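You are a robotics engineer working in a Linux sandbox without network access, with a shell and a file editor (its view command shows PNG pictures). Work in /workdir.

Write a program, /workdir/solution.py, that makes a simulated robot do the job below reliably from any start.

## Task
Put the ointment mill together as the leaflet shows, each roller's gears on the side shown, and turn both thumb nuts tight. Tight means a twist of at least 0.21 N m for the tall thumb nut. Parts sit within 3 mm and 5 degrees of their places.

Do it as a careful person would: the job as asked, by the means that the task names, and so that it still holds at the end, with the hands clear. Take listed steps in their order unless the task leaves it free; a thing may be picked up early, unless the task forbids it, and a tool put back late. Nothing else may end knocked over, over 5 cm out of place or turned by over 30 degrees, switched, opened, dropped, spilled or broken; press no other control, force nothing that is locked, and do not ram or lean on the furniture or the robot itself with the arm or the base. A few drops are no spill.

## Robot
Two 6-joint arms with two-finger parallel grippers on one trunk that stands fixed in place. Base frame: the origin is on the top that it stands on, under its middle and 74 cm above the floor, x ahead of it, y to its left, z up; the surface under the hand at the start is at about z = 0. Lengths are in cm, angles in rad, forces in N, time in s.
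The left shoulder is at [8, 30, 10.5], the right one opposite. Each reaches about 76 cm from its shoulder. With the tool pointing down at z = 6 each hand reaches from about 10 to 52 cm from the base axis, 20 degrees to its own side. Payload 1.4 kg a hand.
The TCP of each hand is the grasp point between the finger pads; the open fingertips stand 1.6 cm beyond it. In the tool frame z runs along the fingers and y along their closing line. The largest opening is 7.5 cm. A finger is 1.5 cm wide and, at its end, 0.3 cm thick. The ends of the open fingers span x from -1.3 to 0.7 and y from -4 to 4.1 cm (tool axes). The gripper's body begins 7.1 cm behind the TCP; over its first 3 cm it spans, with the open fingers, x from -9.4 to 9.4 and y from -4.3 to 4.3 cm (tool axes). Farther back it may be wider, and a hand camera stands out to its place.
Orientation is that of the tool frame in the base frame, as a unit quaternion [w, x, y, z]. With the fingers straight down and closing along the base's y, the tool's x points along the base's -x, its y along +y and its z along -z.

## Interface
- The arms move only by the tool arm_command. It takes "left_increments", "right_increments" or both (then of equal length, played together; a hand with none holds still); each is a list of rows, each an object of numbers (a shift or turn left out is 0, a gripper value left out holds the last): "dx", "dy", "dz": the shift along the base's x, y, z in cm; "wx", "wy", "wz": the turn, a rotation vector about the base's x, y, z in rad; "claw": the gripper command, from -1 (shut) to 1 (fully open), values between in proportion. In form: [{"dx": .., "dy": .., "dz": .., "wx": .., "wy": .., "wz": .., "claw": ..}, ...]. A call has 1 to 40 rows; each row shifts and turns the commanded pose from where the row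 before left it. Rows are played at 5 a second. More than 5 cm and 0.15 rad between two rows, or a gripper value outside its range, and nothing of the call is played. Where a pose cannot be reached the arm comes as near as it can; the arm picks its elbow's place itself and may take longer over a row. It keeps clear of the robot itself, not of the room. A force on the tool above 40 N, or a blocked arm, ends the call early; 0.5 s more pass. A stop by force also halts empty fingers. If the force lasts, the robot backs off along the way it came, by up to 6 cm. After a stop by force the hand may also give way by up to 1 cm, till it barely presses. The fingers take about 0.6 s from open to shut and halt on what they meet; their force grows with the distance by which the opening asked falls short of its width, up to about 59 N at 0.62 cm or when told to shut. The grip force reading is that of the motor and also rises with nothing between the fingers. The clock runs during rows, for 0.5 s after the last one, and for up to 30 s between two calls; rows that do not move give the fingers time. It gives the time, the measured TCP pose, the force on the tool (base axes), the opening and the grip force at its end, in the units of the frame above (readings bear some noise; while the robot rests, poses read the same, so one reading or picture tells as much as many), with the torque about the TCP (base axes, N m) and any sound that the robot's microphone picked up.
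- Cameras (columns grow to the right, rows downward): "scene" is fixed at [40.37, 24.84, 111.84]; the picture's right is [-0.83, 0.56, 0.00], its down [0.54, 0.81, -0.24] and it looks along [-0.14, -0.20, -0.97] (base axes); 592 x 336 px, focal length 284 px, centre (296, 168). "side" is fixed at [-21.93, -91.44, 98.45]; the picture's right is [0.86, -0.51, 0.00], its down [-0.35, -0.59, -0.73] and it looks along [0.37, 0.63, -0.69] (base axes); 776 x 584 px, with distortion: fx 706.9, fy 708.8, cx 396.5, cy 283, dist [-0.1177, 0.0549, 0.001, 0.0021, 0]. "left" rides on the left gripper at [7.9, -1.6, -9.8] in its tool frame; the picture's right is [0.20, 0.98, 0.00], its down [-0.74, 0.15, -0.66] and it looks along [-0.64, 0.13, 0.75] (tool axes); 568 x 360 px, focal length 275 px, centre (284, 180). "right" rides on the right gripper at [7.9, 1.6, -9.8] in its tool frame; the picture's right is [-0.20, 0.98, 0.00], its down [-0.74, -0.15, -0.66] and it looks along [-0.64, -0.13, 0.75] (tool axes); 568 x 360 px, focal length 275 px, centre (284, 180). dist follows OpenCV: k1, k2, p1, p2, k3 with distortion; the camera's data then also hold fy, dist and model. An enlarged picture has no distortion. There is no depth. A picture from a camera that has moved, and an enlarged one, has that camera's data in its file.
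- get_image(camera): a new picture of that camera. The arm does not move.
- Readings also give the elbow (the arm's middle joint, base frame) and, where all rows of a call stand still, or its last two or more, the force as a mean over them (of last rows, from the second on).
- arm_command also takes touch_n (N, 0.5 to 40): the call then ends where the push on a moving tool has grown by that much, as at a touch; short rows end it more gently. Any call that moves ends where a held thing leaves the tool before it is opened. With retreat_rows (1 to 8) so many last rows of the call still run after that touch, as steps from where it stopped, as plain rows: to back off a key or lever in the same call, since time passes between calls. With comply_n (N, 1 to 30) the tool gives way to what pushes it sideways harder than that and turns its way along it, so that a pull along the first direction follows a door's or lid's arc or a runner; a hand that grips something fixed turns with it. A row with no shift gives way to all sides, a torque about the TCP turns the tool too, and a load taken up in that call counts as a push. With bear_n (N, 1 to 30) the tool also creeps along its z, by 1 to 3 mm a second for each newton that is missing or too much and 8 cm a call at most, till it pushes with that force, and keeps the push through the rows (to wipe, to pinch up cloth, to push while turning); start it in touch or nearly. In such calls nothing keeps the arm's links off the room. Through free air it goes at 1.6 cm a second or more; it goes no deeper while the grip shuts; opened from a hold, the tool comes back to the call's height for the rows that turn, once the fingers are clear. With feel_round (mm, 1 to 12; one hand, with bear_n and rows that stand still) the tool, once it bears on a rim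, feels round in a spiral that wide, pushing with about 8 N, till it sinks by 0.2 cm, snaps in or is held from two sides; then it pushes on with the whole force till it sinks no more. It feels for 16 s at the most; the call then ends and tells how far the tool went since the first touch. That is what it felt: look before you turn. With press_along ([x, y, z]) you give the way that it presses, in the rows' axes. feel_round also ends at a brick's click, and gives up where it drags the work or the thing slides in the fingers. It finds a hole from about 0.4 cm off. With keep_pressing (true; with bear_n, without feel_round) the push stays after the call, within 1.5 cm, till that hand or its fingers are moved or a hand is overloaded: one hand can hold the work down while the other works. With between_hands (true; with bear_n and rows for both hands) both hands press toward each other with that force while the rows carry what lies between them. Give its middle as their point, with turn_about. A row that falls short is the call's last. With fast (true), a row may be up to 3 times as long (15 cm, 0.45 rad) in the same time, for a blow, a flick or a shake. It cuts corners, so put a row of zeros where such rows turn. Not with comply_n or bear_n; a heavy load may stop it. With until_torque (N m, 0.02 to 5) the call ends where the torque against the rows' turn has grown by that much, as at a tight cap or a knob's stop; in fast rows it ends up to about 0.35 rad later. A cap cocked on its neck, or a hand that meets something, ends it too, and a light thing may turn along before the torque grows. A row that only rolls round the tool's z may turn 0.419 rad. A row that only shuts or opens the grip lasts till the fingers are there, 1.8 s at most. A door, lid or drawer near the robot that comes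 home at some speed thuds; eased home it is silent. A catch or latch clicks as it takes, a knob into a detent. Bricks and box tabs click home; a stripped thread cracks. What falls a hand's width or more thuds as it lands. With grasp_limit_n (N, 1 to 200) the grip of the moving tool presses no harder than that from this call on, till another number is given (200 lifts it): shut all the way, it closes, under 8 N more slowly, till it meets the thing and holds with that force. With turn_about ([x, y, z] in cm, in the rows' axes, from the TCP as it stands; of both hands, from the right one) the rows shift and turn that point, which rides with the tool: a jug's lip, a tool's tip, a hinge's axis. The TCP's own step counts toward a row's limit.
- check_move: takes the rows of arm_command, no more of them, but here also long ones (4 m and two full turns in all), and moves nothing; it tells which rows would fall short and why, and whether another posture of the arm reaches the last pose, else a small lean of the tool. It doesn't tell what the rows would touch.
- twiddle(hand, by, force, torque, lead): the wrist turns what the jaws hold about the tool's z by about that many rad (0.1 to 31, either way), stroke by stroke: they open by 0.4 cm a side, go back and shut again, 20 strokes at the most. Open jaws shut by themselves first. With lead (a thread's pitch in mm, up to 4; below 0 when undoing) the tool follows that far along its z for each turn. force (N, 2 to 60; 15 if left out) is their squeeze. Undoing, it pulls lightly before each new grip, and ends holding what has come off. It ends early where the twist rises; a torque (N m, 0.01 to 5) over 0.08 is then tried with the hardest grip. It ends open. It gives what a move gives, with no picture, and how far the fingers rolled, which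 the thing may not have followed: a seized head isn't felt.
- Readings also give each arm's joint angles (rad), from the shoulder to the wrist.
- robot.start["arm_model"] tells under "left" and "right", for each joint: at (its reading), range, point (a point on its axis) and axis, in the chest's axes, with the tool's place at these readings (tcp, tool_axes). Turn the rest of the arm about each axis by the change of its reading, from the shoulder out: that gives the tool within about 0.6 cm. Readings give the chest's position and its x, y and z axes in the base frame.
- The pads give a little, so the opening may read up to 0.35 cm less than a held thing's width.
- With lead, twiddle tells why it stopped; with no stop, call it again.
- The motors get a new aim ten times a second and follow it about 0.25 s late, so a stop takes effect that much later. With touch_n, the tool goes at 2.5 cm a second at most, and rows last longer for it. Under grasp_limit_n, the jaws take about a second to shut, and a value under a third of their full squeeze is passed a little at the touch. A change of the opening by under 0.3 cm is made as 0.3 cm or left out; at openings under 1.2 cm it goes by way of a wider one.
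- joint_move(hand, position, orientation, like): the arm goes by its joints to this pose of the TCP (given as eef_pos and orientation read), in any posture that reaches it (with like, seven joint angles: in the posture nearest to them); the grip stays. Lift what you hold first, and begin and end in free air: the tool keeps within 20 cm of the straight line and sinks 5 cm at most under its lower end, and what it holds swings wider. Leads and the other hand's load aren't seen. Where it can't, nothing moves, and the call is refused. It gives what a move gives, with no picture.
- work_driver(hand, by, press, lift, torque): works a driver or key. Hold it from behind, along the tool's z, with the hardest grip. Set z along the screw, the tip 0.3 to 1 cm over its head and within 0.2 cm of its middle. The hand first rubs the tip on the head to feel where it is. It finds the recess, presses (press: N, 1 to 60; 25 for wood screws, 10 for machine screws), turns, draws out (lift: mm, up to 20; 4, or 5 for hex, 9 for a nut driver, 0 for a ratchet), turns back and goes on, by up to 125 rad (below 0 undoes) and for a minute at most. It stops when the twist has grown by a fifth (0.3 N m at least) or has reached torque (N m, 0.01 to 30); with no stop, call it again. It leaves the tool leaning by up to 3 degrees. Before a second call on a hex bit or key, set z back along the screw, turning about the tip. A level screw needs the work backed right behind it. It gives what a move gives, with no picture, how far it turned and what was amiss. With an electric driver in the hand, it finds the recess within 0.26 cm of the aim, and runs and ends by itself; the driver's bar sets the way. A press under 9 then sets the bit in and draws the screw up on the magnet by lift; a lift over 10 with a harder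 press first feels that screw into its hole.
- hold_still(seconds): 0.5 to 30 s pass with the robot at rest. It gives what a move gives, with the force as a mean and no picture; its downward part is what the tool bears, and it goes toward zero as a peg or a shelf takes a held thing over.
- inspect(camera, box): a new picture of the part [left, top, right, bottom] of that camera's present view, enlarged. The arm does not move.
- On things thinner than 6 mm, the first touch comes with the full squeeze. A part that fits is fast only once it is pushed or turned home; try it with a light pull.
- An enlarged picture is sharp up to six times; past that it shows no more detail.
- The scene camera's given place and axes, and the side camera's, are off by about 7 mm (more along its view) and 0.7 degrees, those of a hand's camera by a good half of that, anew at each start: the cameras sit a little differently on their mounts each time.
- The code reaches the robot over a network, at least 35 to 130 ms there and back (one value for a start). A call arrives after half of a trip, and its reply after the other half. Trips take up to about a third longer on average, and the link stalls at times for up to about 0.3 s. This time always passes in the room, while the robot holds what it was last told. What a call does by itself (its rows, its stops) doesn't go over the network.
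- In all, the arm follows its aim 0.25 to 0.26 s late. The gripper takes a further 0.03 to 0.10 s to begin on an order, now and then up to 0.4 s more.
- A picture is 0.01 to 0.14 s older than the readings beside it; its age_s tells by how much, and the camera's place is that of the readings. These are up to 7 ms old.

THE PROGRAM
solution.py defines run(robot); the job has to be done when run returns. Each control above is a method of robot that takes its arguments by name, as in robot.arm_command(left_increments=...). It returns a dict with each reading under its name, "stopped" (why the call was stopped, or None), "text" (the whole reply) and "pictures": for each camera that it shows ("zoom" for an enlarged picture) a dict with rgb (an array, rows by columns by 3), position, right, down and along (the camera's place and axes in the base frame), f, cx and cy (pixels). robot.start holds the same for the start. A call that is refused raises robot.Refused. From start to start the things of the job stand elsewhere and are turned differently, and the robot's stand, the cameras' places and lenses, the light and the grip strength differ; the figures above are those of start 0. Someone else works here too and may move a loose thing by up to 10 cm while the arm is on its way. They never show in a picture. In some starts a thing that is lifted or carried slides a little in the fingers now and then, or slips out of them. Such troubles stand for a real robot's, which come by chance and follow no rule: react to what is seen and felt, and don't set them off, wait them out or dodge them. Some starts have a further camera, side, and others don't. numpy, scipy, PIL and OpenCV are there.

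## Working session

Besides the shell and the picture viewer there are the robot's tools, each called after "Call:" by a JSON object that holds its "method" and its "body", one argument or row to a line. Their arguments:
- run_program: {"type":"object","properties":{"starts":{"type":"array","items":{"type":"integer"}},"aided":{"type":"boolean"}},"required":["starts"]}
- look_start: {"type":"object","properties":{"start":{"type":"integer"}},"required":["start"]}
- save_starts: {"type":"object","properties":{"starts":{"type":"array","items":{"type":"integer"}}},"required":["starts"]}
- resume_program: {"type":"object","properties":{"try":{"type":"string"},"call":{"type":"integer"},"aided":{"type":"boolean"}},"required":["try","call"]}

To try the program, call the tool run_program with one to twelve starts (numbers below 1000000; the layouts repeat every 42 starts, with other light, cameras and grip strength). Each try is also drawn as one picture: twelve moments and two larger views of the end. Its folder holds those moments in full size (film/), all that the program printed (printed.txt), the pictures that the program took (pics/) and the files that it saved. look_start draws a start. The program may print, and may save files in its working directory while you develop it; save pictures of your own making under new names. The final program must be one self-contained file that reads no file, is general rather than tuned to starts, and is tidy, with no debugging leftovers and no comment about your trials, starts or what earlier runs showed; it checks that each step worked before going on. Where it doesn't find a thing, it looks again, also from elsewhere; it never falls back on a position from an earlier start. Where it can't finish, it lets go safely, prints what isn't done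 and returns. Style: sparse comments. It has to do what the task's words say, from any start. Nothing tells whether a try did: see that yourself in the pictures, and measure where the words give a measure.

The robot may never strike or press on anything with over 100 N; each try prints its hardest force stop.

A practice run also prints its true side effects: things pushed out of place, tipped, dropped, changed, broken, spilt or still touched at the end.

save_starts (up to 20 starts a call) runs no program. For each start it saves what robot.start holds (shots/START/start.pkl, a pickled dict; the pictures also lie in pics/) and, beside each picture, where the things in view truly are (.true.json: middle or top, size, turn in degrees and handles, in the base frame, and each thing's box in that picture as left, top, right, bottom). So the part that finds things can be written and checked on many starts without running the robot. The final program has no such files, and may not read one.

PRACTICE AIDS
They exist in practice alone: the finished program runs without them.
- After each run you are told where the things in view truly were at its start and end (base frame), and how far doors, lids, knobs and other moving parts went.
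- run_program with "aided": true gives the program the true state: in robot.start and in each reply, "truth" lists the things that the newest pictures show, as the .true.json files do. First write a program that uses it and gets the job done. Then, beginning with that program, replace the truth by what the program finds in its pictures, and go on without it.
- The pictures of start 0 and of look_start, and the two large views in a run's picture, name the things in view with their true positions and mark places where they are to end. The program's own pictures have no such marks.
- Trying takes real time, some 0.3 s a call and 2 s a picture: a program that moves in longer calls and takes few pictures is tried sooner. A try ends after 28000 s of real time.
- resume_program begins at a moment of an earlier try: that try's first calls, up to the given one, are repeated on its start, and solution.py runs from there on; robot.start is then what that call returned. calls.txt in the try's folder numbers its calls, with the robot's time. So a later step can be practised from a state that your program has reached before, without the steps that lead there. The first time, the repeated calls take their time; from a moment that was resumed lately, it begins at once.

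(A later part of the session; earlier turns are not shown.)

```bash
cd /workdir; cat src/e_arm.py; cat mk.sh; cat dev/x7.py 2>/dev/null || ls dev
```

```text
# ---------------------------------------------------------------- arms

LOW = np.array([-2.4, -1.2, 0.5, -1.5, -1.3, -2.03])
HIGH = np.array([2.4, 1.9, 2.9, 1.5, 1.3, 2.03])
STANCES = np.array([(2.0, -0.2, 1.5, 1.4, 0, 0), (0.1, -0.65, 1.8, 1.4, 0, 0), (1.1, -0.65, 1.8, 1.4, 0, 0),
                    (0.0, 0.5, 0.7, 1.4, 0, 0), (0.8, 0.55, 0.7, 1.4, 0, 0), (1.8, 0.55, 0.7, 1.4, 0, 0)])
WRIST_TO_TOOL = ry(PI) @ shift(4.4, 0, 16.63)
FRICTION = np.array([0.010, 0.0175, 0.018, 0.021, 0.016, 0.016])
SHOULDER, ELBOW, STEERING = np.eye(6)[1], np.eye(6)[2], [0, 3, 4, 5]
STIFFNESS = np.array([8000, 8000, 8000, 1000, 1000, 1000])
LEAST_STEP = np.array([0.003, 0.007, 0.010, 0.005, 0.006, 0.004])
STEP_SCATTER = np.array([0.002, 0.004, 0.006, 0.003, 0.002, 0.002])
SWING = np.array([0.009, 0, 0, 0.028, 0.015, 0.03])
FULL_OPENING = 7.5
LINKS = [Model([box((-3.5, 3.5), (-4.5, 4.5), (-3, 30))]), Model([box((-3.5, 28), (-4.5, 4.5), (-3, 9.5))]),
         Model([box((-4, 4), (-4, 4), (-10.5, 3.5))])]


class Arm:
    """One arm. Its true joint angles q are those read plus offsets that are found by looking."""

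    def __init__(self, robot, name, side):
        self.robot, self.name, self.side = robot, name, side
        self.correction = np.eye(4)
        self.offset = np.zeros(6)
        self.stiction = {way: np.full(6, 0.005) for way in BOTH}
        self.barred = np.empty((0, 6))
        self.load = self.hold = None
        self.note(robot.start)
        self.aim = self.read
        self.mount = inv(self.tool) @ camera_pose(robot.start["pictures"][name])

    @property
    def base(self):
        return self.correction @ shift(6, 30 * self.side, 10.5)

    def links(self, q):
        q = np.asarray(q, float)
        shoulder = self.base @ rz(q[..., 0]) @ shift(2) @ ry(q[..., 1])
        elbow = shoulder @ shift(z=26.4) @ ry(q[..., 2] - PI / 2)
        forearm = elbow @ shift(24.5, 0, 6) @ ry(q[..., 3] - PI / 2)
        return shoulder, elbow, forearm, forearm @ shift(z=-7.4) @ rx(q[..., 4]) @ rz(q[..., 5]) @ WRIST_TO_TOOL

    def fk(self, q):
        return self.links(q)[3]

    def ik(self, T):
        W = inv(self.base) @ T @ inv(WRIST_TO_TOOL)
        swing = np.arctan2(W[..., 1, 3], W[..., 0, 3])
        W = rz(-swing) @ W
        pitch = np.arctan2(W[..., 0, 2], W[..., 2, 2])
        r, z = W[..., 0, 3] - 2 + 7.4 * np.sin(pitch), W[..., 2, 3] + 7.4 * np.cos(pitch)
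        upper, fore = 26.4, np.hypot(24.5, 6)
        bend = np.arccos(np.clip((r * r + z * z - upper ** 2 - fore ** 2) / (2 * upper * fore), -1, 1))
        lean = np.arctan2(r, z) - np.arctan2(fore * np.sin(bend), upper + fore * np.cos(bend))
        bend = bend + np.arctan2(6, 24.5)
        return np.stack([swing, lean, bend, pitch + PI - lean - bend, -np.arcsin(np.clip(W[..., 1, 2], -1, 1)),
                         np.arctan2(W[..., 1, 0], W[..., 1, 1])], -1)

    def reach(self, T):
        """Joint angles for tool poses, leaned outward about the finger ends as far as the joints need."""
        for _ in range(8):
            q = self.ik(T)
            excess = np.maximum((q - self.offset - HIGH)[..., 3], (LOW + self.offset - q)[..., 2]) + 0.01
            hinge = shift(*np.moveaxis(apply(T, (0, 0, TIP)), -1, 0)) @ rz(q[..., 0])
            T = hinge @ ry(-0.4 * np.clip(excess, 0, 0.3)) @ inv(hinge) @ T
        return q

    def reserve(self, q):
        """How far these angles are from the joints' ends."""
        return np.minimum(q - self.offset - LOW, HIGH + self.offset - q).min(-1)

    @property
    def q(self):
        return self.read + self.offset

    @property
    def tool(self):
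        return self.fk(self.q)

    def friction(self, q):
        """How far each motor's aim has to lead for the joint to move."""
        return FRICTION + 0.0176 * SHOULDER * np.maximum(np.sin(q[..., 1:2]), -0.6)

    def sag(self, q):
        """What the motors' aim needs on top of these angles to bear the weight."""
        own = np.array([0, -0.004, -0.003, 0, 0, 0])
        if not self.load:
            return own
        heights = apply(self.fk(q[..., None, :] + 1e-4 * np.eye(7, 6)) @ self.hold, self.load.model.middle)[..., 2]
        return own + self.load.kind.weight * (heights[..., :6] - heights[..., 6:]) / 1e-4 / STIFFNESS

    @property
    def hand(self):
        return hand_model(self.side, round(max(self.opening, 0) * 5) / 5)

    def body(self, q):
        return list(zip(LINKS + [self.hand[0]], self.links(q)))

    def stance(self, i=0):
        return STANCES[i] * (self.side, 1, 1, 1, 1, 1) + self.offset

    def note(self, reply):
        w, x, y, z = reply[self.name + "_orientation"]
        self.read = self.ik(self.correction @ pose(Rotation.from_quat([x, y, z, w]).as_matrix(), reply[self.name + "_eef_pos"]))
        self.opening = reply[self.name + "_gripper_width"]
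        self.force, self.moment = (np.array(reply[self.name + key]) for key in ("_ft_force", "_moment"))

    def command(self, rows, **options):
        """Gives the reason if the rows were cut short; the motors' aim is then set anew."""
        reply = self.robot.arm_command(**{self.name + "_increments": rows}, **options)
        self.note(reply)
        stopped = reply["stopped"]
        if any("out of reach" in key for key in reply):
            stopped, self.barred = "it may not go there", np.vstack([self.barred, self.q])
        if stopped:
            self.aim = self.read
            with contextlib.suppress(self.robot.Refused):
                self.jump(self.q)
        return stopped

    def play(self, aims, **options):
        """Drives the motors through these aims, a row for each where the step allows."""
        rows = []
        for aim in np.clip(aims, LOW - 0.025, HIGH + 0.025):
            for n in itertools.count(2):
                T = inv(self.correction) @ self.fk(np.linspace(self.aim, aim, n))
                moves, turns = np.diff(T[:, :3, 3], axis=0), rotvec(T[1:] @ inv(T[:-1]))
                if norm(moves, axis=1).max() < 4.9 and norm(turns, axis=1).max() < 0.147:
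                    break
            rows += [dict(zip(("dx", "dy", "dz", "wx", "wy", "wz"), row)) for row in np.c_[moves, turns].tolist()]
            self.aim = aim
        for first in range(0, len(rows), 40):
            stopped = self.command(rows[first:first + 40], **options)
            if stopped:
                raise Trouble(f"the {self.name} arm stopped: {stopped}")

    def jump(self, q):
        """Goes there by the robot's own joint move, after which the motors' aim is known exactly."""
        T = inv(self.correction) @ self.fk(q - self.offset)
        x, y, z, w = Rotation.from_matrix(T[:3, :3]).as_quat()
        self.note(self.robot.joint_move(hand=self.name, position=T[:3, 3].tolist(), orientation=[w, x, y, z]))
        self.aim = q - self.offset

    def follow(self, path, **options):
        """Follows joint angles, with each motor's aim leading by its friction."""
        path = np.vstack([self.q, path])
        lead = self.friction(path[1:]) * np.clip(np.diff(path, axis=0) / 0.001, -1, 1)
        path = path - self.offset + self.sag(path)
        self.play([path[0] + 0.7 * lead[0], *(path[1:] + lead), path[-1] + lead[-1], path[-1]], **options)

    def line(self, goal, step=0.8):
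        """Moves the tool straight to the goal."""
        d = gap(self.tool, goal)
        n = int(max(norm(d[:3]), 20 * norm(d[3:])) / step) + 1
        path = self.reach(np.array([self.tool @ nudge(d * (i + 1) / n) for i in range(n)]))
        if self.reserve(path).min() < -0.03:
            raise Trouble(f"the {self.name} arm does not reach there")
        self.follow(path)

    def pulse(self, step):
        """Makes the joints slip by a small step, and learns how hard each sticks."""
        before, way = self.read, np.sign(step)
        centre = before + self.sag(self.q) + step
        lead = way * (self.friction(self.q) + np.where(way > 0, self.stiction[1], self.stiction[-1]))
        self.play([centre + lead, centre + lead, centre])
        short = np.clip((step - self.read + before) * way, -0.008, 0.008)
        for s in BOTH:
            self.stiction[s] = np.clip(self.stiction[s] + 0.6 * short * (way == s), -0.008, 0.022)

    def miss(self, goal, points, tolerance, coast):
        """How far these points of the tool are from the goal, in tolerances, and how each joint changes that.

        With coast, the goal lies lower and is to be reached later by the shoulder alone."""
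        T = self.fk(self.q + 1e-4 * np.eye(7, 6))
        rows = np.c_[((apply(T, points) - apply(goal, points)) / tolerance).reshape(7, -1), gap(goal, T)[:, 3:] / 0.04]
        off, J = rows[6], (rows[:6] - rows[6]).T / 1e-4
        heights = np.arange(len(points)) * 3 + 2
        return [x - coast * np.multiply.outer(J[:, 1], x[heights].sum(0) / J[heights, 1].sum()) for x in (off, J)]

    def trim(self, goal, points, tolerance, coast=False, tries=8):
        """Pulses joints till the points are within the tolerance, along the base's axes. Gives the count of pulses."""
        joints = STEERING if coast else range(6)
        for attempt in range(tries + 1):
            off, J = self.miss(goal, points, tolerance, coast)
            if abs(off).max() < 1 + 0.6 * attempt / tries or attempt == tries:
                return attempt
            options = []
            for used in (list(c) for n in range(1, 7) for c in itertools.combinations(joints, n)):
                step, d = np.zeros(6), np.linalg.lstsq(J[:, used], -off, rcond=None)[0]
                step[used] = np.sign(d) * np.clip(abs(d), LEAST_STEP[used], 0.06)
                options.append((norm(off + J @ step) ** 2 + norm(J[:, used] * STEP_SCATTER[used]) ** 2, step))
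            self.pulse(min(options, key=lambda option: option[0])[1])

    def steer(self, goal, points):
        """The step of base and wrist that puts these points over the goal."""
        off, J = self.miss(goal, points, 0.15, True)
        return np.linalg.lstsq(J[:, STEERING], -off, rcond=None)[0].clip(-0.04, 0.04) @ np.eye(6)[STEERING]

    def lowering(self, depth):
        return SHOULDER * depth / (norm(self.tool[:2, 3] - self.base[:2, 3]) - 2)

    def dip(self, depth):
        """Lowers the tool by the shoulder alone, while friction holds the other joints."""
        step = self.lowering(depth)
        lead = (self.friction(self.q) + 0.7 * self.stiction[1 if depth > 0 else -1].clip(0)) * np.sign(step)
        self.play(self.read + self.sag(self.q) + [*np.linspace(lead, step + lead, 4), step + lead, step])

    def jiggle(self, step, press, size):
        """Bears down by the shoulder while base and wrist take a step and swing about it, swelling and dying away."""
        rows, press = np.arange(36)[:, None], press * (SHOULDER + 0.45 * ELBOW)
        waves = np.sin(2 * PI * rows / (5.0, 3.3, 1, 5.6, 6.3, 4.4) + rng.uniform(0, 2 * PI, 6))
        swing = (FRICTION * (SWING > 0) + size * SWING * np.sin(PI * rows / 35)) * waves + 0.4 * press * SHOULDER * (waves - 1)
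        down = self.friction(self.q) * SHOULDER + press
        self.play(self.read + step + self.sag(self.q) + [*(swing + down), down, down, press])

    def claw(self, opening):
        self.command([{"claw": float(np.clip(2 * opening / FULL_OPENING - 1, -1, 1))}, {"dx": 0.0}], grasp_limit_n=200)

    def holds(self, kind, grip):
        return max(0.1, kind.width(grip) - 0.5) < self.opening < kind.width(grip) + 0.4

    @property
    def loaded(self):
        return self.load and self.holds(self.load.kind, inv(self.hold))

    def rest(self):
        self.note(self.robot.hold_still(seconds=0.5))


#!/bin/bash
cd /workdir; cat src/*.py dev/harness.py dev/$1.py > solution.py; python3 -m py_compile solution.py
def main(robot,b):
    b=Job(robot); b.persist(b.prepare)
    for i in range(3):
        b.tried.clear(); b.persist(b.install,SEATS[0]); b.placed[SEATS[0]].fitted=i==2
    for seat in SEATS[7:9]: b.persist(b.bring,seat)
    log('DONE')
```

```bash
cd /workdir; cat dev/harness.py | head -220; cat lg fl; grep -h "CHECK drip" runs/033_*/*/printed.txt 2>/dev/null | head -40 ; ls runs | tail -12
```

```text
# ================================================================ dev harness
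import pickle as _pk, time as _tm, os as _os, glob as _gl, json as _js, traceback as _tb
np.set_printoptions(precision=2,suppress=True,linewidth=200)
_L=open('log.txt','w'); _S=dict(clock=0,calls=0,n=0,truth={},wr=[],bench=None)
CFG=globals().get('CFG',{})
def log(*a): _L.write(f"{_S['clock']:.0f}#{_S['calls']} "+' '.join(' '.join(map(str,a)).split()).replace('[ ','[')+'\n'); _L.flush()
_print=print
def print(*a): log('PRINT',*a); _print(*a)
class _Proxy:
    def __init__(s,r): s._r=r; s.start=r.start; s.Refused=r.Refused
    def __getattr__(s,k):
        f=getattr(s._r,k)
        def g(**kw):
            r=f(**kw); _S['calls']+=1; _S['clock']=r.get('clock',_S['clock']); _S['reply']=r
            if r.get('truth'): _S['truth']=r['truth']
            if r.get('stopped'): log('STOPPED',r['stopped'])
            for key in r:
                if key not in('stopped','text','taken','truth','pictures','clock') and not key.startswith(('left_','right_','chest')) and not key.startswith('stop') and 'joints allow' not in key and 'times;' not in key: log('KEY',key,r[key])
            return r
        return g
def _wrap(cls,name):
    def deco(f):
        old=getattr(cls,name,None)
        if old: setattr(cls,name,lambda s,*a,**k:f(old,s,*a,**k))
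    return deco
def _name(model): return next((k.name for k in (FRAME,RACK,LEAFLET,*LOOSE) if k.model is model),'?')
def _dots(im,view,model,T,covers,k=1,good=(0,255,0)):
    P,uv,n=view.edges(model,T,covers)
    if len(P)<1: return 0
    o,w=view.steps(uv,n,3); ok=((abs(o)<1.2)&(w>.3)).any(1)
    for q,g in zip(uv,ok): cv2.circle(im,tuple(int(v) for v in (q*k-.5)*16),12,good if g else (0,0,255),-1,cv2.LINE_AA,4)
    return len(P)
def _fit(old,s,model,prior,spread,covers=(),*a,**k):
    _S['depth']=_S.get('depth',0)+1
    try: T,share,_=found=old(s,model,prior,spread,covers,*a,**k)
    finally: _S['depth']-=1
    if type(s) is View and not _S['depth']:
        if not hasattr(s,'im'): _S['n']+=1; s.no=_S['n']; s.fits=[]; s.im=((cv2.resize(s.rgb[...,::-1],None,fx=1.5,fy=1.5,interpolation=cv2.INTER_CUBIC)/255)**.7*255).astype(np.uint8)
        n=_dots(s.im,s,model,T,covers,1.5,(0,255,0) if model is FRAME.model else (255,255,0)); cv2.imwrite(f'v{s.no:03d}.jpg',s.im[::-1,::-1])
        m=shift(*apply(prior,model.middle)); d=gap(m,T@inv(prior)@m); kind=next((k for k in LOOSE if k.model is model),None)
        log(f'  fit v{s.no} {_name(model)} q{share*100:.0f} n{n}',f'p{s.painted(kind,T,covers)*100:.0f}' if kind else '',d[:3],np.round(d[3:]*1e3).astype(int))
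        if hasattr(s,'info'):
            C=inv(s.camera); s.fits.append(dict(name=_name(model),prior=C@prior,T=C@T,share=share,covers=[(_name(m),C@X,g) for m,X,g in covers]))
            _pk.dump(dict(s.info,fits=s.fits,png=cv2.imencode('.png',s.rgb)[1],camera=s.camera,colour=s.table_colour),open(f'v{s.no:03d}.pkl','wb'))
    return found
_wrap(View,'fit')(_fit); _wrap(View,'best_fit')(_fit)
@_wrap(Bench,'look')
def _f(old,s,arm,*a,**k):
    v=old(s,arm,*a,**k); v.info=dict(side=arm.side,opening=arm.opening,mount=arm.mount,read=arm.read,truth=_S['truth'],frame=s.frame.T,load=arm.load and arm.load.kind.name); return v
@_wrap(Arm,'trim')
def _f(old,s,goal,points,*a,**k):
    e=lambda:(apply(s.tool,points)-apply(goal,points)).mean(0); e0=e(); n=old(s,goal,points,*a,**k); log('  trim',k,e0,'->',e(),n); return n
@_wrap(Arm,'follow')
def _f(old,s,path,*a,**k):
    old(s,path,*a,**k); log('  follow',s.name[0],len(path),s.tool[:3,3].round(1),'err',(s.tool-s.fk(path[-1]))[:3,3],np.round((s.q-path[-1])*1e3).astype(int),'w',s.opening)
@_wrap(Arm,'play')
def _f(old,s,aims,*a,**k):
    import sys; b=s.read; a0=s.aim; who=sys._getframe(2).f_code.co_name; loc=sys._getframe(2).f_locals
    try: return old(s,aims,*a,**k)
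    finally: _S['wr'].append(dict(t=_S['clock'],arm=s.name,who=who,before=b,aim0=a0,aims=np.array(aims)[-12:],after=s.read,sag=s.sag(s.q),F=s.force,M=s.moment,load=s.load and s.load.kind.name,w=s.load and s.load.kind.weight,hold=s.hold,step=loc.get('step')))
def _yaw(T): return np.degrees(np.arctan2(T[1,0],T[0,0]))
def _cmp(b):
    out=[]
    for t in b.things:
        key={'red roller':'red g','yellow roller':'yellow','green roller':'green'}.get(t.kind.name,t.kind.name)
        tr=[u for u in b.robot.start.get('truth',[]) if key in u['name']]; c=apply(t.T,t.model.middle)
        if tr: u=min(tr,key=lambda u:norm(c-u['centre'])); out.append(f"{key}{(c-u['centre'])[:2].round(1)}{(_yaw(t.T)-u['yaw']+45)%90-45:.0f}")
        else: out.append(f'{key}@{c[:2].round(1)}{_yaw(t.T):.0f}')
    return ' '.join(out)
@_wrap(Bench,'identify')
def _f(old,s,plan,*a,**k):
    t0=_tm.process_time(); r=old(s,plan,*a,**k); im=plan.rgb[...,::-1].copy(); _S['n']+=1
    _pk.dump((plan.eye,cv2.imencode('.png',plan.rgb)[1],np.packbits(plan.seen),plan.table_colour),open(f"plan{_S['n']:03d}.pkl",'wb'))
    for t in s.things: _dots(im,plan,t.model,t.T,())
    cv2.imwrite(f"v{_S['n']:03d}.jpg",im); log('identify v%d'%_S['n'],f'{_tm.process_time()-t0:.0f}s missing',[k.name for k in r],_cmp(s)); return r
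@_wrap(Bench,'route')
def _f(old,s,*a,**k):
    t0=_tm.process_time()
    try: return old(s,*a,**k)
    finally:
        if _tm.process_time()-t0>1: log('  route time',round(_tm.process_time()-t0,1))
@_wrap(Bench,'calibrate')
def _f(old,s):
    m=[a.mount for a in s.arms]; old(s)
    for a,x in zip(s.arms,m): log('calib',np.round(a.offset*1e3),gap(x,a.mount)*[1,1,1,1e3,1e3,1e3])
    log(_cmp(s))
def _key(kind): return {'red roller':'red g','yellow roller':'yellow','green roller':'green'}.get(kind.name,kind.name)
def _true(b,kind,T):
    """truth of the thing (relative to the frame) and the error of T against it"""
    tr=[u for u in _S['truth'] if _key(kind) in u['name']]; fr=[u for u in [*_S['truth'],*b.robot.start.get('truth',[])] if 'frame' in u['name']]
    if not tr or not fr: return ''
    c=apply(T,kind.model.middle)-b.frame.T[:3,3]; o=np.array(fr[0]['centre'])*(1,1,0); u=min(tr,key=lambda u:norm(c+o-u['centre']))
    return f"TRUE {(u['centre']-o).round(1)} yaw {u['yaw']:.0f} tilt {u.get('tilt')} mine-true {(c+o-u['centre']).round(1)} myaw {_yaw(T):.0f} frame {fr[0]['centre'][:2]} {fr[0]['yaw']:.0f}"
@_wrap(Job,'next_move')
def _f(old,s,thing,*a,**k):
    r=old(s,thing,*a,**k); log('MOVE',thing.kind.name,r[0].name,'grip',r[1][:3,3].round(1),r[1][:3,2],'from',thing.T[:3,3].round(1),'tilt',round(np.degrees(np.arccos(min(1,thing.T[2,2])))),'to',r[2].args[-1][:3,3].round(1),round(r[2].args[-1][2,2],2),getattr(r[2].func,'__name__','fit')); return r
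@_wrap(Job,'grips')
def _f(old,s,arm,thing,*a,**k):
    r=old(s,arm,thing,*a,**k)
    if len(a)<3 or a[2]<.1: log('  grips',arm.name,np.flatnonzero(np.isfinite(r[0]))[:12])
    return r
@_wrap(Bench,'inspect_load')
def _f(old,s,arm,*a,**k):
    r=old(s,arm,*a,**k); log('  load',(inv(s.frame.T)@arm.tool@arm.hold)[:3,3],_true(s,arm.load.kind,arm.tool@arm.hold),'F',arm.force.round(0)); return r
@_wrap(Job,'check')
def _f(old,s,arm,thing,*a,**k):
    n=_S['n']
    try: return old(s,arm,thing,*a,**k)
    finally: log('CHECK',thing.kind.name,thing.fitted,'looks',_S['n']-n,_true(s,thing.kind,thing.T))
@_wrap(Arm,'claw')
def _f(old,s,*a,**k):
    T=s.tool; old(s,*a,**k); log('  claw',a,s.opening,(s.tool-T)[:3,3])
@_wrap(Arm,'dip')
def _f(old,s,d,*a,**k):
    T=s.tool; old(s,d,*a,**k); log('  dip',round(d,2),(s.tool-T)[:3,3])
@_wrap(Arm,'jiggle')
def _f(old,s,m,*a,**k):
    T=s.tool; old(s,m,*a,**k); log('  jiggle',np.round(a,2),(s.tool-T)[:3,3],np.round(m*1e3).astype(int))
@_wrap(Job,'withstands')
def _f(old,s,arm,nut):
    c=_S['calls']; r=old(s,arm,nut); log('TWIST',r,_S['calls']-c,arm.moment[2],'z %.2f'%nut.T[2,3],_true(s,NUT,nut.T)[:32]); return r
@_wrap(Bench,'hunt')
def _f(old,s,thing):
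    arm=s.arms[int(apply(thing.T,thing.model.middle)[1]<0)]; T0=thing.T; t0=_tm.process_time(); n=_S['n']; _S['hunt']=[]
    try: old(s,thing)
    finally:
        _S['depth']=0; V=_S.pop('hunt')
        _pk.dump(dict(kind=thing.kind.name,T0=T0,T=thing.T,known=[(t.kind.name,t.T) for t in s.known],truth=_S['truth'],side=arm.side,opening=arm.opening,
            views=[(cv2.imencode('.png',v.rgb)[1],v.camera,v.table_colour,[(_name(m),X,g) for m,X,g in c]) for v,c in V]),open(f'hunt{n:03d}.pkl','wb'))
        for v,c in V: v.fit(thing.model,thing.T,[.01]*3+[.001]*3,c)
        log('HUNT',n,thing.kind.name,thing in s.things,f'{_tm.process_time()-t0:.0f}s tilt',round(np.degrees(np.arccos(np.clip(thing.T[2,2],-1,1)))),_true(s,thing.kind,thing.T))
@_wrap(View,'mute')
def _f(old,s,kind,covers): _S['depth']=1; _S['hunt'].append((s,covers)); old(s,kind,covers)
@_wrap(Job,'measure')
def _f(old,s,*a,**k): _S['found']=old(s,*a,**k); return _S['found']
def _exc(old,s,*a,**k):
    try: return old(s,*a,**k)
    except Trouble: raise
    except Exception: log('EXC',[f'{f.name}:{f.lineno}' for f in _tb.extract_tb(__import__('sys').exc_info()[2]) if f.name not in('_f','<lambda>','_exc')],_tb.format_exc().splitlines()[-1]); raise
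for _n in('install','prepare','regroup'): _wrap(Job,_n)(_exc)
@_wrap(Plan,'refit')
def _f(old,s,model,T,reach,*a):
    r=old(s,model,T,reach,*a)
    if reach>1: log('FRAMEFIT',gap(T,r.T),r.share)
    return r
Trouble.__init__=lambda s,m:(Exception.__init__(s,m),log('TROUBLE',m))[0]
class _P(_pk.Pickler):
    def persistent_id(s,o):
        for k,v in _NAMED.items():
            if o is v: return k
        if isinstance(o,type) and globals().get(o.__name__) is o: return 'cls:'+o.__name__
class _U(_pk.Unpickler):
    def persistent_load(s,k): return globals()[k[4:]] if k.startswith('cls:') else _NAMED[k]
_NAMED={k:v for k,v in globals().items() if isinstance(v,Kind)}
_NAMED.update({k+'.m':v.model for k,v in list(_NAMED.items())})
def checkpoint(b,tag):
    keep={k:vars(b.plan).pop(k) for k in('colours','image','slopes','table') if k in vars(b.plan)}
    _P(open(f"ck_{_S['clock']}.pkl",'wb')).dump((b,b.robot.start,_S['calls'],_S['n'],_S['reply'].get('left_eef_pos'),_S['reply'].get('right_eef_pos'))); vars(b.plan).update(keep)
    log('CHECKPOINT',tag,f'cpu {_tm.process_time():.0f}')
_run=globals().get('run')
def run(robot):
    r=_NAMED['robot']=_Proxy(robot); b=None
    if robot.start.get('clock',1)>0:
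        c=robot.start['clock']
        for f in sorted(_gl.glob('/workdir/runs/*/ck_*.pkl'),key=lambda f:abs(float(f.split('ck_')[1][:-4])-c)):
            b,r.start,_S['calls'],_S['n'],pl,pr=_U(open(f,'rb')).load()
            if norm(np.r_[pl,pr]-np.r_[robot.start['left_eef_pos'],robot.start['right_eef_pos']])<.5: break
        log('resumed',f,c); _S['clock']=c; _S['reply']=robot.start
    try: main(r,b)
    except BaseException: log('EXC',[f'{f.name}:{f.lineno}' for f in _tb.extract_tb(__import__('sys').exc_info()[2]) if f.name not in('_f','<lambda>')],_tb.format_exc().splitlines()[-1]); _print(_tb.format_exc()[-100:])
    finally:
        _pk.dump(_S['wr'],open('wr.pkl','wb')); log('END cpu',round(_tm.process_time()),'rss',__import__('resource').getrusage(0).ru_maxrss//1000)
#!/bin/bash
# lg RUN START [from-regex] [grep -v regex]
sed -n "/${3:-CHECKPOINT 0}/,\$p" /workdir/runs/$(printf %03d $1)_start$2{,_*}/log.txt 2>/dev/null | grep -Ev "${4:-ZZZ}" | sed 's/ frame \[[^]]*\] -90//; s/ myaw / y/' | cut -c1-${W:-140}
#!/bin/bash
sed 's/mine-true.*//; s/err.*] w/w/; s/#[0-9]* / /' | awk '/fit v/{k=$3 $4; if(k==p){next}; p=k;print;next}{p="";print}'
029_start209
030_start202
031_start202
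032_start202
033_start148
033_start153
033_start176
033_start180
033_start201
033_start202
033_start207
033_start209
```

```bash
cd /workdir; grep "CHECK" runs/033_*/log.txt | sed 's/runs.033_start//; s/.log.txt//; s/frame.*//' | cut -c1-150; python3 dev/a12.py 033
```

```text
148:658#400 CHECK drip pan True looks 2 TRUE [2.1 -0.1 3.9] yaw 90 tilt 0 mine-true [0.1 0.2 0. ] myaw 2 
148:738#451 CHECK drip pan True looks 2 TRUE [2.3 -0.1 3.9] yaw 90 tilt 0 mine-true [-0.1 0.2 0. ] myaw 2 
148:812#500 CHECK drip pan True looks 1 TRUE [2.3 0.2 3.9] yaw 90 tilt 0 mine-true [-0.1 -0.1 0. ] myaw 2 
148:877#540 CHECK thumb nut True looks 1 TRUE [4.6 6.2 15.2] yaw -151 tilt 0 mine-true [-0.2 0.2 -0.1] myaw -28 
148:938#581 CHECK thumb nut True looks 1 TRUE [4.6 -6.3 15.2] yaw 0 tilt 0 mine-true [0.2 0.2 -0.1] myaw -43 
153:327#124 CHECK drip pan True looks 2 TRUE [2.2 0.2 3.9] yaw -90 tilt 0 mine-true [0. -0.1 0. ] myaw 2 
153:651#247 CHECK drip pan True looks 2 TRUE [2.4 -0.1 3.9] yaw -90 tilt 0 mine-true [-0.2 0.2 0. ] myaw 2 
153:1162#472 CHECK drip pan True looks 2 TRUE [2.2 -0.1 3.9] yaw -90 tilt 0 mine-true [0. 0.2 0. ] myaw 2 
153:1227#510 CHECK thumb nut True looks 1 TRUE [4.6 6.2 15.2] yaw 127 tilt 0 mine-true [-0.2 0.2 -0.1] myaw -13 
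153:1284#544 CHECK thumb nut True looks 1 TRUE [4.6 -6.3 15.2] yaw 5 tilt 0 mine-true [0.2 0.2 -0.1] myaw -36 
176:407#152 CHECK drip pan True looks 1 TRUE [2.3 -0.1 3.9] yaw -90 tilt 0 mine-true [-0.1 0.1 0. ] myaw 1 
176:516#204 CHECK drip pan True looks 3 TRUE [2.2 0.2 3.9] yaw -90 tilt 0 mine-true [0. -0.2 0. ] myaw 1 
176:788#326 CHECK drip pan True looks 2 TRUE [2.3 0. 3.9] yaw -90 tilt 0 mine-true [-0.1 0. 0. ] myaw 1 
176:878#370 CHECK thumb nut True looks 1 TRUE [4.6 6.2 15.2] yaw 134 tilt 0 mine-true [-0.1 0.1 -0.1] myaw -22 
176:951#411 CHECK thumb nut True looks 1 TRUE [4.6 -6.3 15.2] yaw -30 tilt 0 mine-true [0.1 0.1 -0.1] myaw -44 
180:323#129 CHECK drip pan True looks 2 TRUE [2.3 -0.2 3.9] yaw -90 tilt 0 mine-true [-0.1 0.3 0. ] myaw 2 
180:422#188 CHECK drip pan True looks 1 TRUE [2.4 0.1 3.9] yaw -90 tilt 0 mine-true [-0.2 -0. 0. ] myaw 2 
180:570#258 CHECK drip pan True looks 2 TRUE [2.4 -0.1 3.9] yaw -91 tilt 0 mine-true [-0.2 0.2 0. ] myaw 2 
180:638#293 CHECK thumb nut True looks 1 TRUE [4.6 6.2 15.2] yaw -100 tilt 0 mine-true [-0.2 0.2 -0. ] myaw -28 
180:706#336 CHECK thumb nut True looks 1 TRUE [4.6 -6.3 15.2] yaw 106 tilt 0 mine-true [0.2 0.2 -0.1] myaw -43 
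201:384#161 CHECK drip pan True looks 2 TRUE [2.3 -0.2 3.9] yaw -90 tilt 0 mine-true [-0.1 0.3 0. ] myaw 1 
201:475#218 CHECK drip pan True looks 2 TRUE [2.2 0.2 3.9] yaw -90 tilt 0 mine-true [0. -0.1 0. ] myaw 1 
201:567#279 CHECK drip pan True looks 1 TRUE [2.3 0.2 3.9] yaw -90 tilt 0 mine-true [-0.1 -0.1 0. ] myaw 1 
201:622#309 CHECK thumb nut True looks 1 TRUE [4.6 6.2 15.2] yaw 147 tilt 0 mine-true [-0.1 0.2 -0.1] myaw -21 
201:674#340 CHECK thumb nut True looks 1 TRUE [4.6 -6.3 15.2] yaw -18 tilt 0 mine-true [0.2 0.2 -0.1] myaw -36 
202:277#106 CHECK drip pan True looks 1 TRUE [2.3 -0.1 3.9] yaw 89 tilt 0 mine-true [-0.1 0.1 0. ] myaw -1 
207:277#113 CHECK drip pan True looks 2 TRUE [2.3 0.1 3.9] yaw -90 tilt 0 mine-true [-0.1 -0.1 0. ] myaw 1 
207:1369#474 CHECK drip pan False looks 3 TRUE [2.2 -0.1 3.9] yaw -90 tilt 0 mine-true [0. 0. 0.3] myaw 0 
209:352#133 CHECK drip pan True looks 2 TRUE [2.3 0. 3.9] yaw -89 tilt 0 mine-true [-0.1 0. 0. ] myaw 0 
209:435#185 CHECK drip pan True looks 2 TRUE [2.4 0. 3.9] yaw -90 tilt 0 mine-true [-0.2 0. 0. ] myaw 0 
209:516#237 CHECK drip pan True looks 2 TRUE [2.4 0. 3.9] yaw -90 tilt 0 mine-true [-0.2 0. 0. ] myaw 0 
209:590#280 CHECK thumb nut True looks 1 TRUE [4.6 6.3 15.2] yaw -85 tilt 0 mine-true [0. -0.1 -0.1] myaw -45 
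209:646#315 CHECK thumb nut True looks 1 TRUE [4.6 -6.2 15.2] yaw 92 tilt 0 mine-true [0. -0.1 -0.1] myaw -60 
drip pan 22 retries [21  0  0  0  1] jiggles [20  0  1  0  1]
thumb nut 12 retries [12] jiggles [6 4 2]
153 l R36 g0.3 d(-6,-7) j(4,0)!
180 l R42 g0.3 d(-4,3) j(10,0)!
d(1,-1)! d(7,0)! d(-2,0)! d(-1,-2)! d(-2,-1)! d(3,1)! d(3,-1)! d(12,2)! d(1,1)! d(5,0)!
```

```bash
cd /workdir; awk -F'#' '$1>290 && $1<348' runs/033_start202/log.txt | ./fl | cut -c1-220 | head -70
```

```text
292 follow l 4 [27.5 15.9 8. ] w 1.75
293 fit v30 drip pan q78 n30 p83 [-0.09 -1.56 0.05] [0 -2 -4]
297 follow l 4 [27.4 14.6 5.2] w 1.75
298 fit v31 drip pan q74 n45 p77 [0.01 -0.6 -0.01] [0 -2 4]
301 trim {} [0.02 0.6 0.3 ] -> [-0.06 -0.08 0.09] 1
306 claw (0,) 0.65 [-0.31 0.04 0.02]
310 follow l 13 [27. 14.1 15.3] w 0.23
312 fit v32 drip pan q37 n134 p89 [-0.02 -0.05 -0. ] [-4 1 -5]
312 load [1.77 -0.09 13. ] TRUE [1.8 0.2 14.1] yaw 90 tilt 1 
316 follow l 6 [26.7 14.4 17.8] w 0.23
317 fit v33 ? q81 n179 [-0.03 -0.1 0.08] [3 -1 2]
317 fit v33 drip pan q68 n117 p100 [-0.01 -0. -0.01] [-1 2 0]
317 load [1.52 0.25 15.31] TRUE [1.5 0.4 16.4] yaw 90 tilt 1 
320 follow l 4 [26.7 14.3 14.6] w 0.23
321 fit v34 ? q80 n189 [0.01 0.02 -0.02] [-4 0 -4]
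321 fit v34 drip pan q69 n117 p100 [0. 0.01 -0. ] [1 1 -1]
321 load [1.57 -0.06 12.49] TRUE [1.6 0.1 13.6] yaw 90 tilt 1 
321 trim {} [-0.1 -0.08 0.2 ] -> [-0.1 -0.08 0.2 ] 0
321 trim {'coast': True} [-0.15 -0.06 0.99] -> [-0.15 -0.06 0.99] 0
324 dip 1.83 [0.2 -0.2 -1.76]
325 fit v35 ? q83 n252 [-0. -0.06 -0.01] [-1 0 -2]
325 fit v35 drip pan q70 n115 p100 [-0. 0.01 -0.01] [5 0 -1]
325 load [1.62 -0.09 10.37] TRUE [1.7 0. 11.5] yaw 89 tilt 4 
328 dip 0.6 [0.04 -0.01 -0.67]
329 fit v36 ? q86 n320 [-0. 0.02 0. ] [0 0 -2]
329 fit v36 drip pan q65 n103 p100 [0. -0.05 0.02] [-15 0 0]
329 load [1.61 -0.14 9.6 ] TRUE [1.7 0. 10.7] yaw 89 tilt 5 
333 follow l 12 [26.8 14.2 6.3] w 0.23
334 fit v37 ? q82 n319 [0.03 -0.01 0.01] [-2 1 3]
334 fit v37 drip pan q59 n33 p77 [-0. -0.03 0.03] [15 -4 -4]
334 load [1.62 -0.07 3.97] TRUE [1.7 0.1 5. ] yaw 89 tilt 2 
337 trim {} [-0.82 0.09 0.07] -> [0. -0.01 -0.03] 1
337 trim {'coast': True} [0.22 -0.16 0.77] -> [0.22 -0.16 0.77] 0
338 fit v38 ? q80 n328 [-0.03 -0.03 -0.01] [3 -1 -2]
338 fit v38 drip pan q0 n11 p67 [0. 0. 0.] [0 0 0]
338 load [2.46 0.76 8.43] TRUE [2.5 0. 4.9] yaw 90 tilt 0 
343 STOPPED stopped in row 18 (left hand): the force on the tool passed its limit at 40 N (the readings are from after the stop); the commanded pose is now the measured one
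344 TROUBLE the left arm stopped: stopped in row 18 (left hand): the force on the tool passed its limit at 40 N (the readings are from after the stop); the commanded pose is now the measured one
347 follow l 10 [27.4 13.7 12.3] w 0.25
347 EXC ['regroup:1716', 'free_hand:1691', 'clearance:965'] ValueError: cannot reshape array of size 0 into shape (0,newaxis)
```

```bash
cd /workdir; grep "v38\|v37 " runs/033_start202/log.txt | cut -c1-150; awk -F'#' '$1>516 && $1<545' runs/033_start176/log.txt | ./fl | cut -c1-170 | head -40; cat dev/mont.py
```

```text
334#136 fit v37 ? q82 n319 [0.03 -0.01 0.01] [-2 1 3]
334#136 fit v37 drip pan q59 n33 p77 [-0. -0.03 0.03] [15 -4 -4]
334#136 fit v37 drip pan q66 n34 p79 [-0. -0.12 0.01] [15 -13 -5]
338#139 fit v38 ? q80 n328 [-0.03 -0.03 -0.01] [3 -1 -2]
338#139 fit v38 drip pan q0 n11 p67 [0. 0. 0.] [0 0 0]
338#139 fit v38 drip pan q47 n40 p67 [0.01 0.36 4.34] [683 -1 5]
527 follow l 13 [27.2 13. 10.1] w 1.75
528 claw (np.float64(1.73),) 1.75 [-0. 0. -0.01]
529 fit v55 drip pan q69 n33 p78 [-0.57 -3.35 -0.11] [0 -2 30]
532 follow l 5 [26.4 9.8 8.4] w 1.75
534 fit v56 drip pan q64 n60 p88 [0.56 -0.97 -0.21] [2 -4 -8]
537 STOPPED stopped in row 8 (left hand): the force on the tool passed its limit at 40 N (the readings are from after the stop); the commanded pose is now the measured on
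538 TROUBLE the left arm stopped: stopped in row 8 (left hand): the force on the tool passed its limit at 40 N (the readings are from after the stop); the commanded pose 
539 claw (3.25,) 3.22 [0.01 0.01 -0. ]
541 follow l 4 [26.8 9.3 8.9] w 3.24
import sys,cv2,numpy as np
def mont(ims,cols,out='/workdir/dev/m.png',scale=1.0):
    H=max(i.shape[0] for i in ims);W=max(i.shape[1] for i in ims)
    rows=-(-len(ims)//cols); M=np.zeros((rows*H,cols*W,3),np.uint8)
    for k,i in enumerate(ims): M[k//cols*H:k//cols*H+i.shape[0],k%cols*W:k%cols*W+i.shape[1]]=i
    if scale!=1: M=cv2.resize(M,None,fx=scale,fy=scale,interpolation=cv2.INTER_AREA if scale<1 else cv2.INTER_CUBIC)
    cv2.imwrite(out,M)
if __name__=='__main__':
    cols=int(sys.argv[1]); sc=float(sys.argv[2]); flip=sys.argv[3]=='1'
    ims=[]
    for f in sys.argv[4:]:
        i=cv2.imread(f)
        if flip: i=i[::-1,::-1].copy()
        cv2.putText(i,f.split('/')[-1][:-4],(3,14),0,.5,(0,255,255),1); ims.append(i)
    mont(ims,cols,scale=sc)
```

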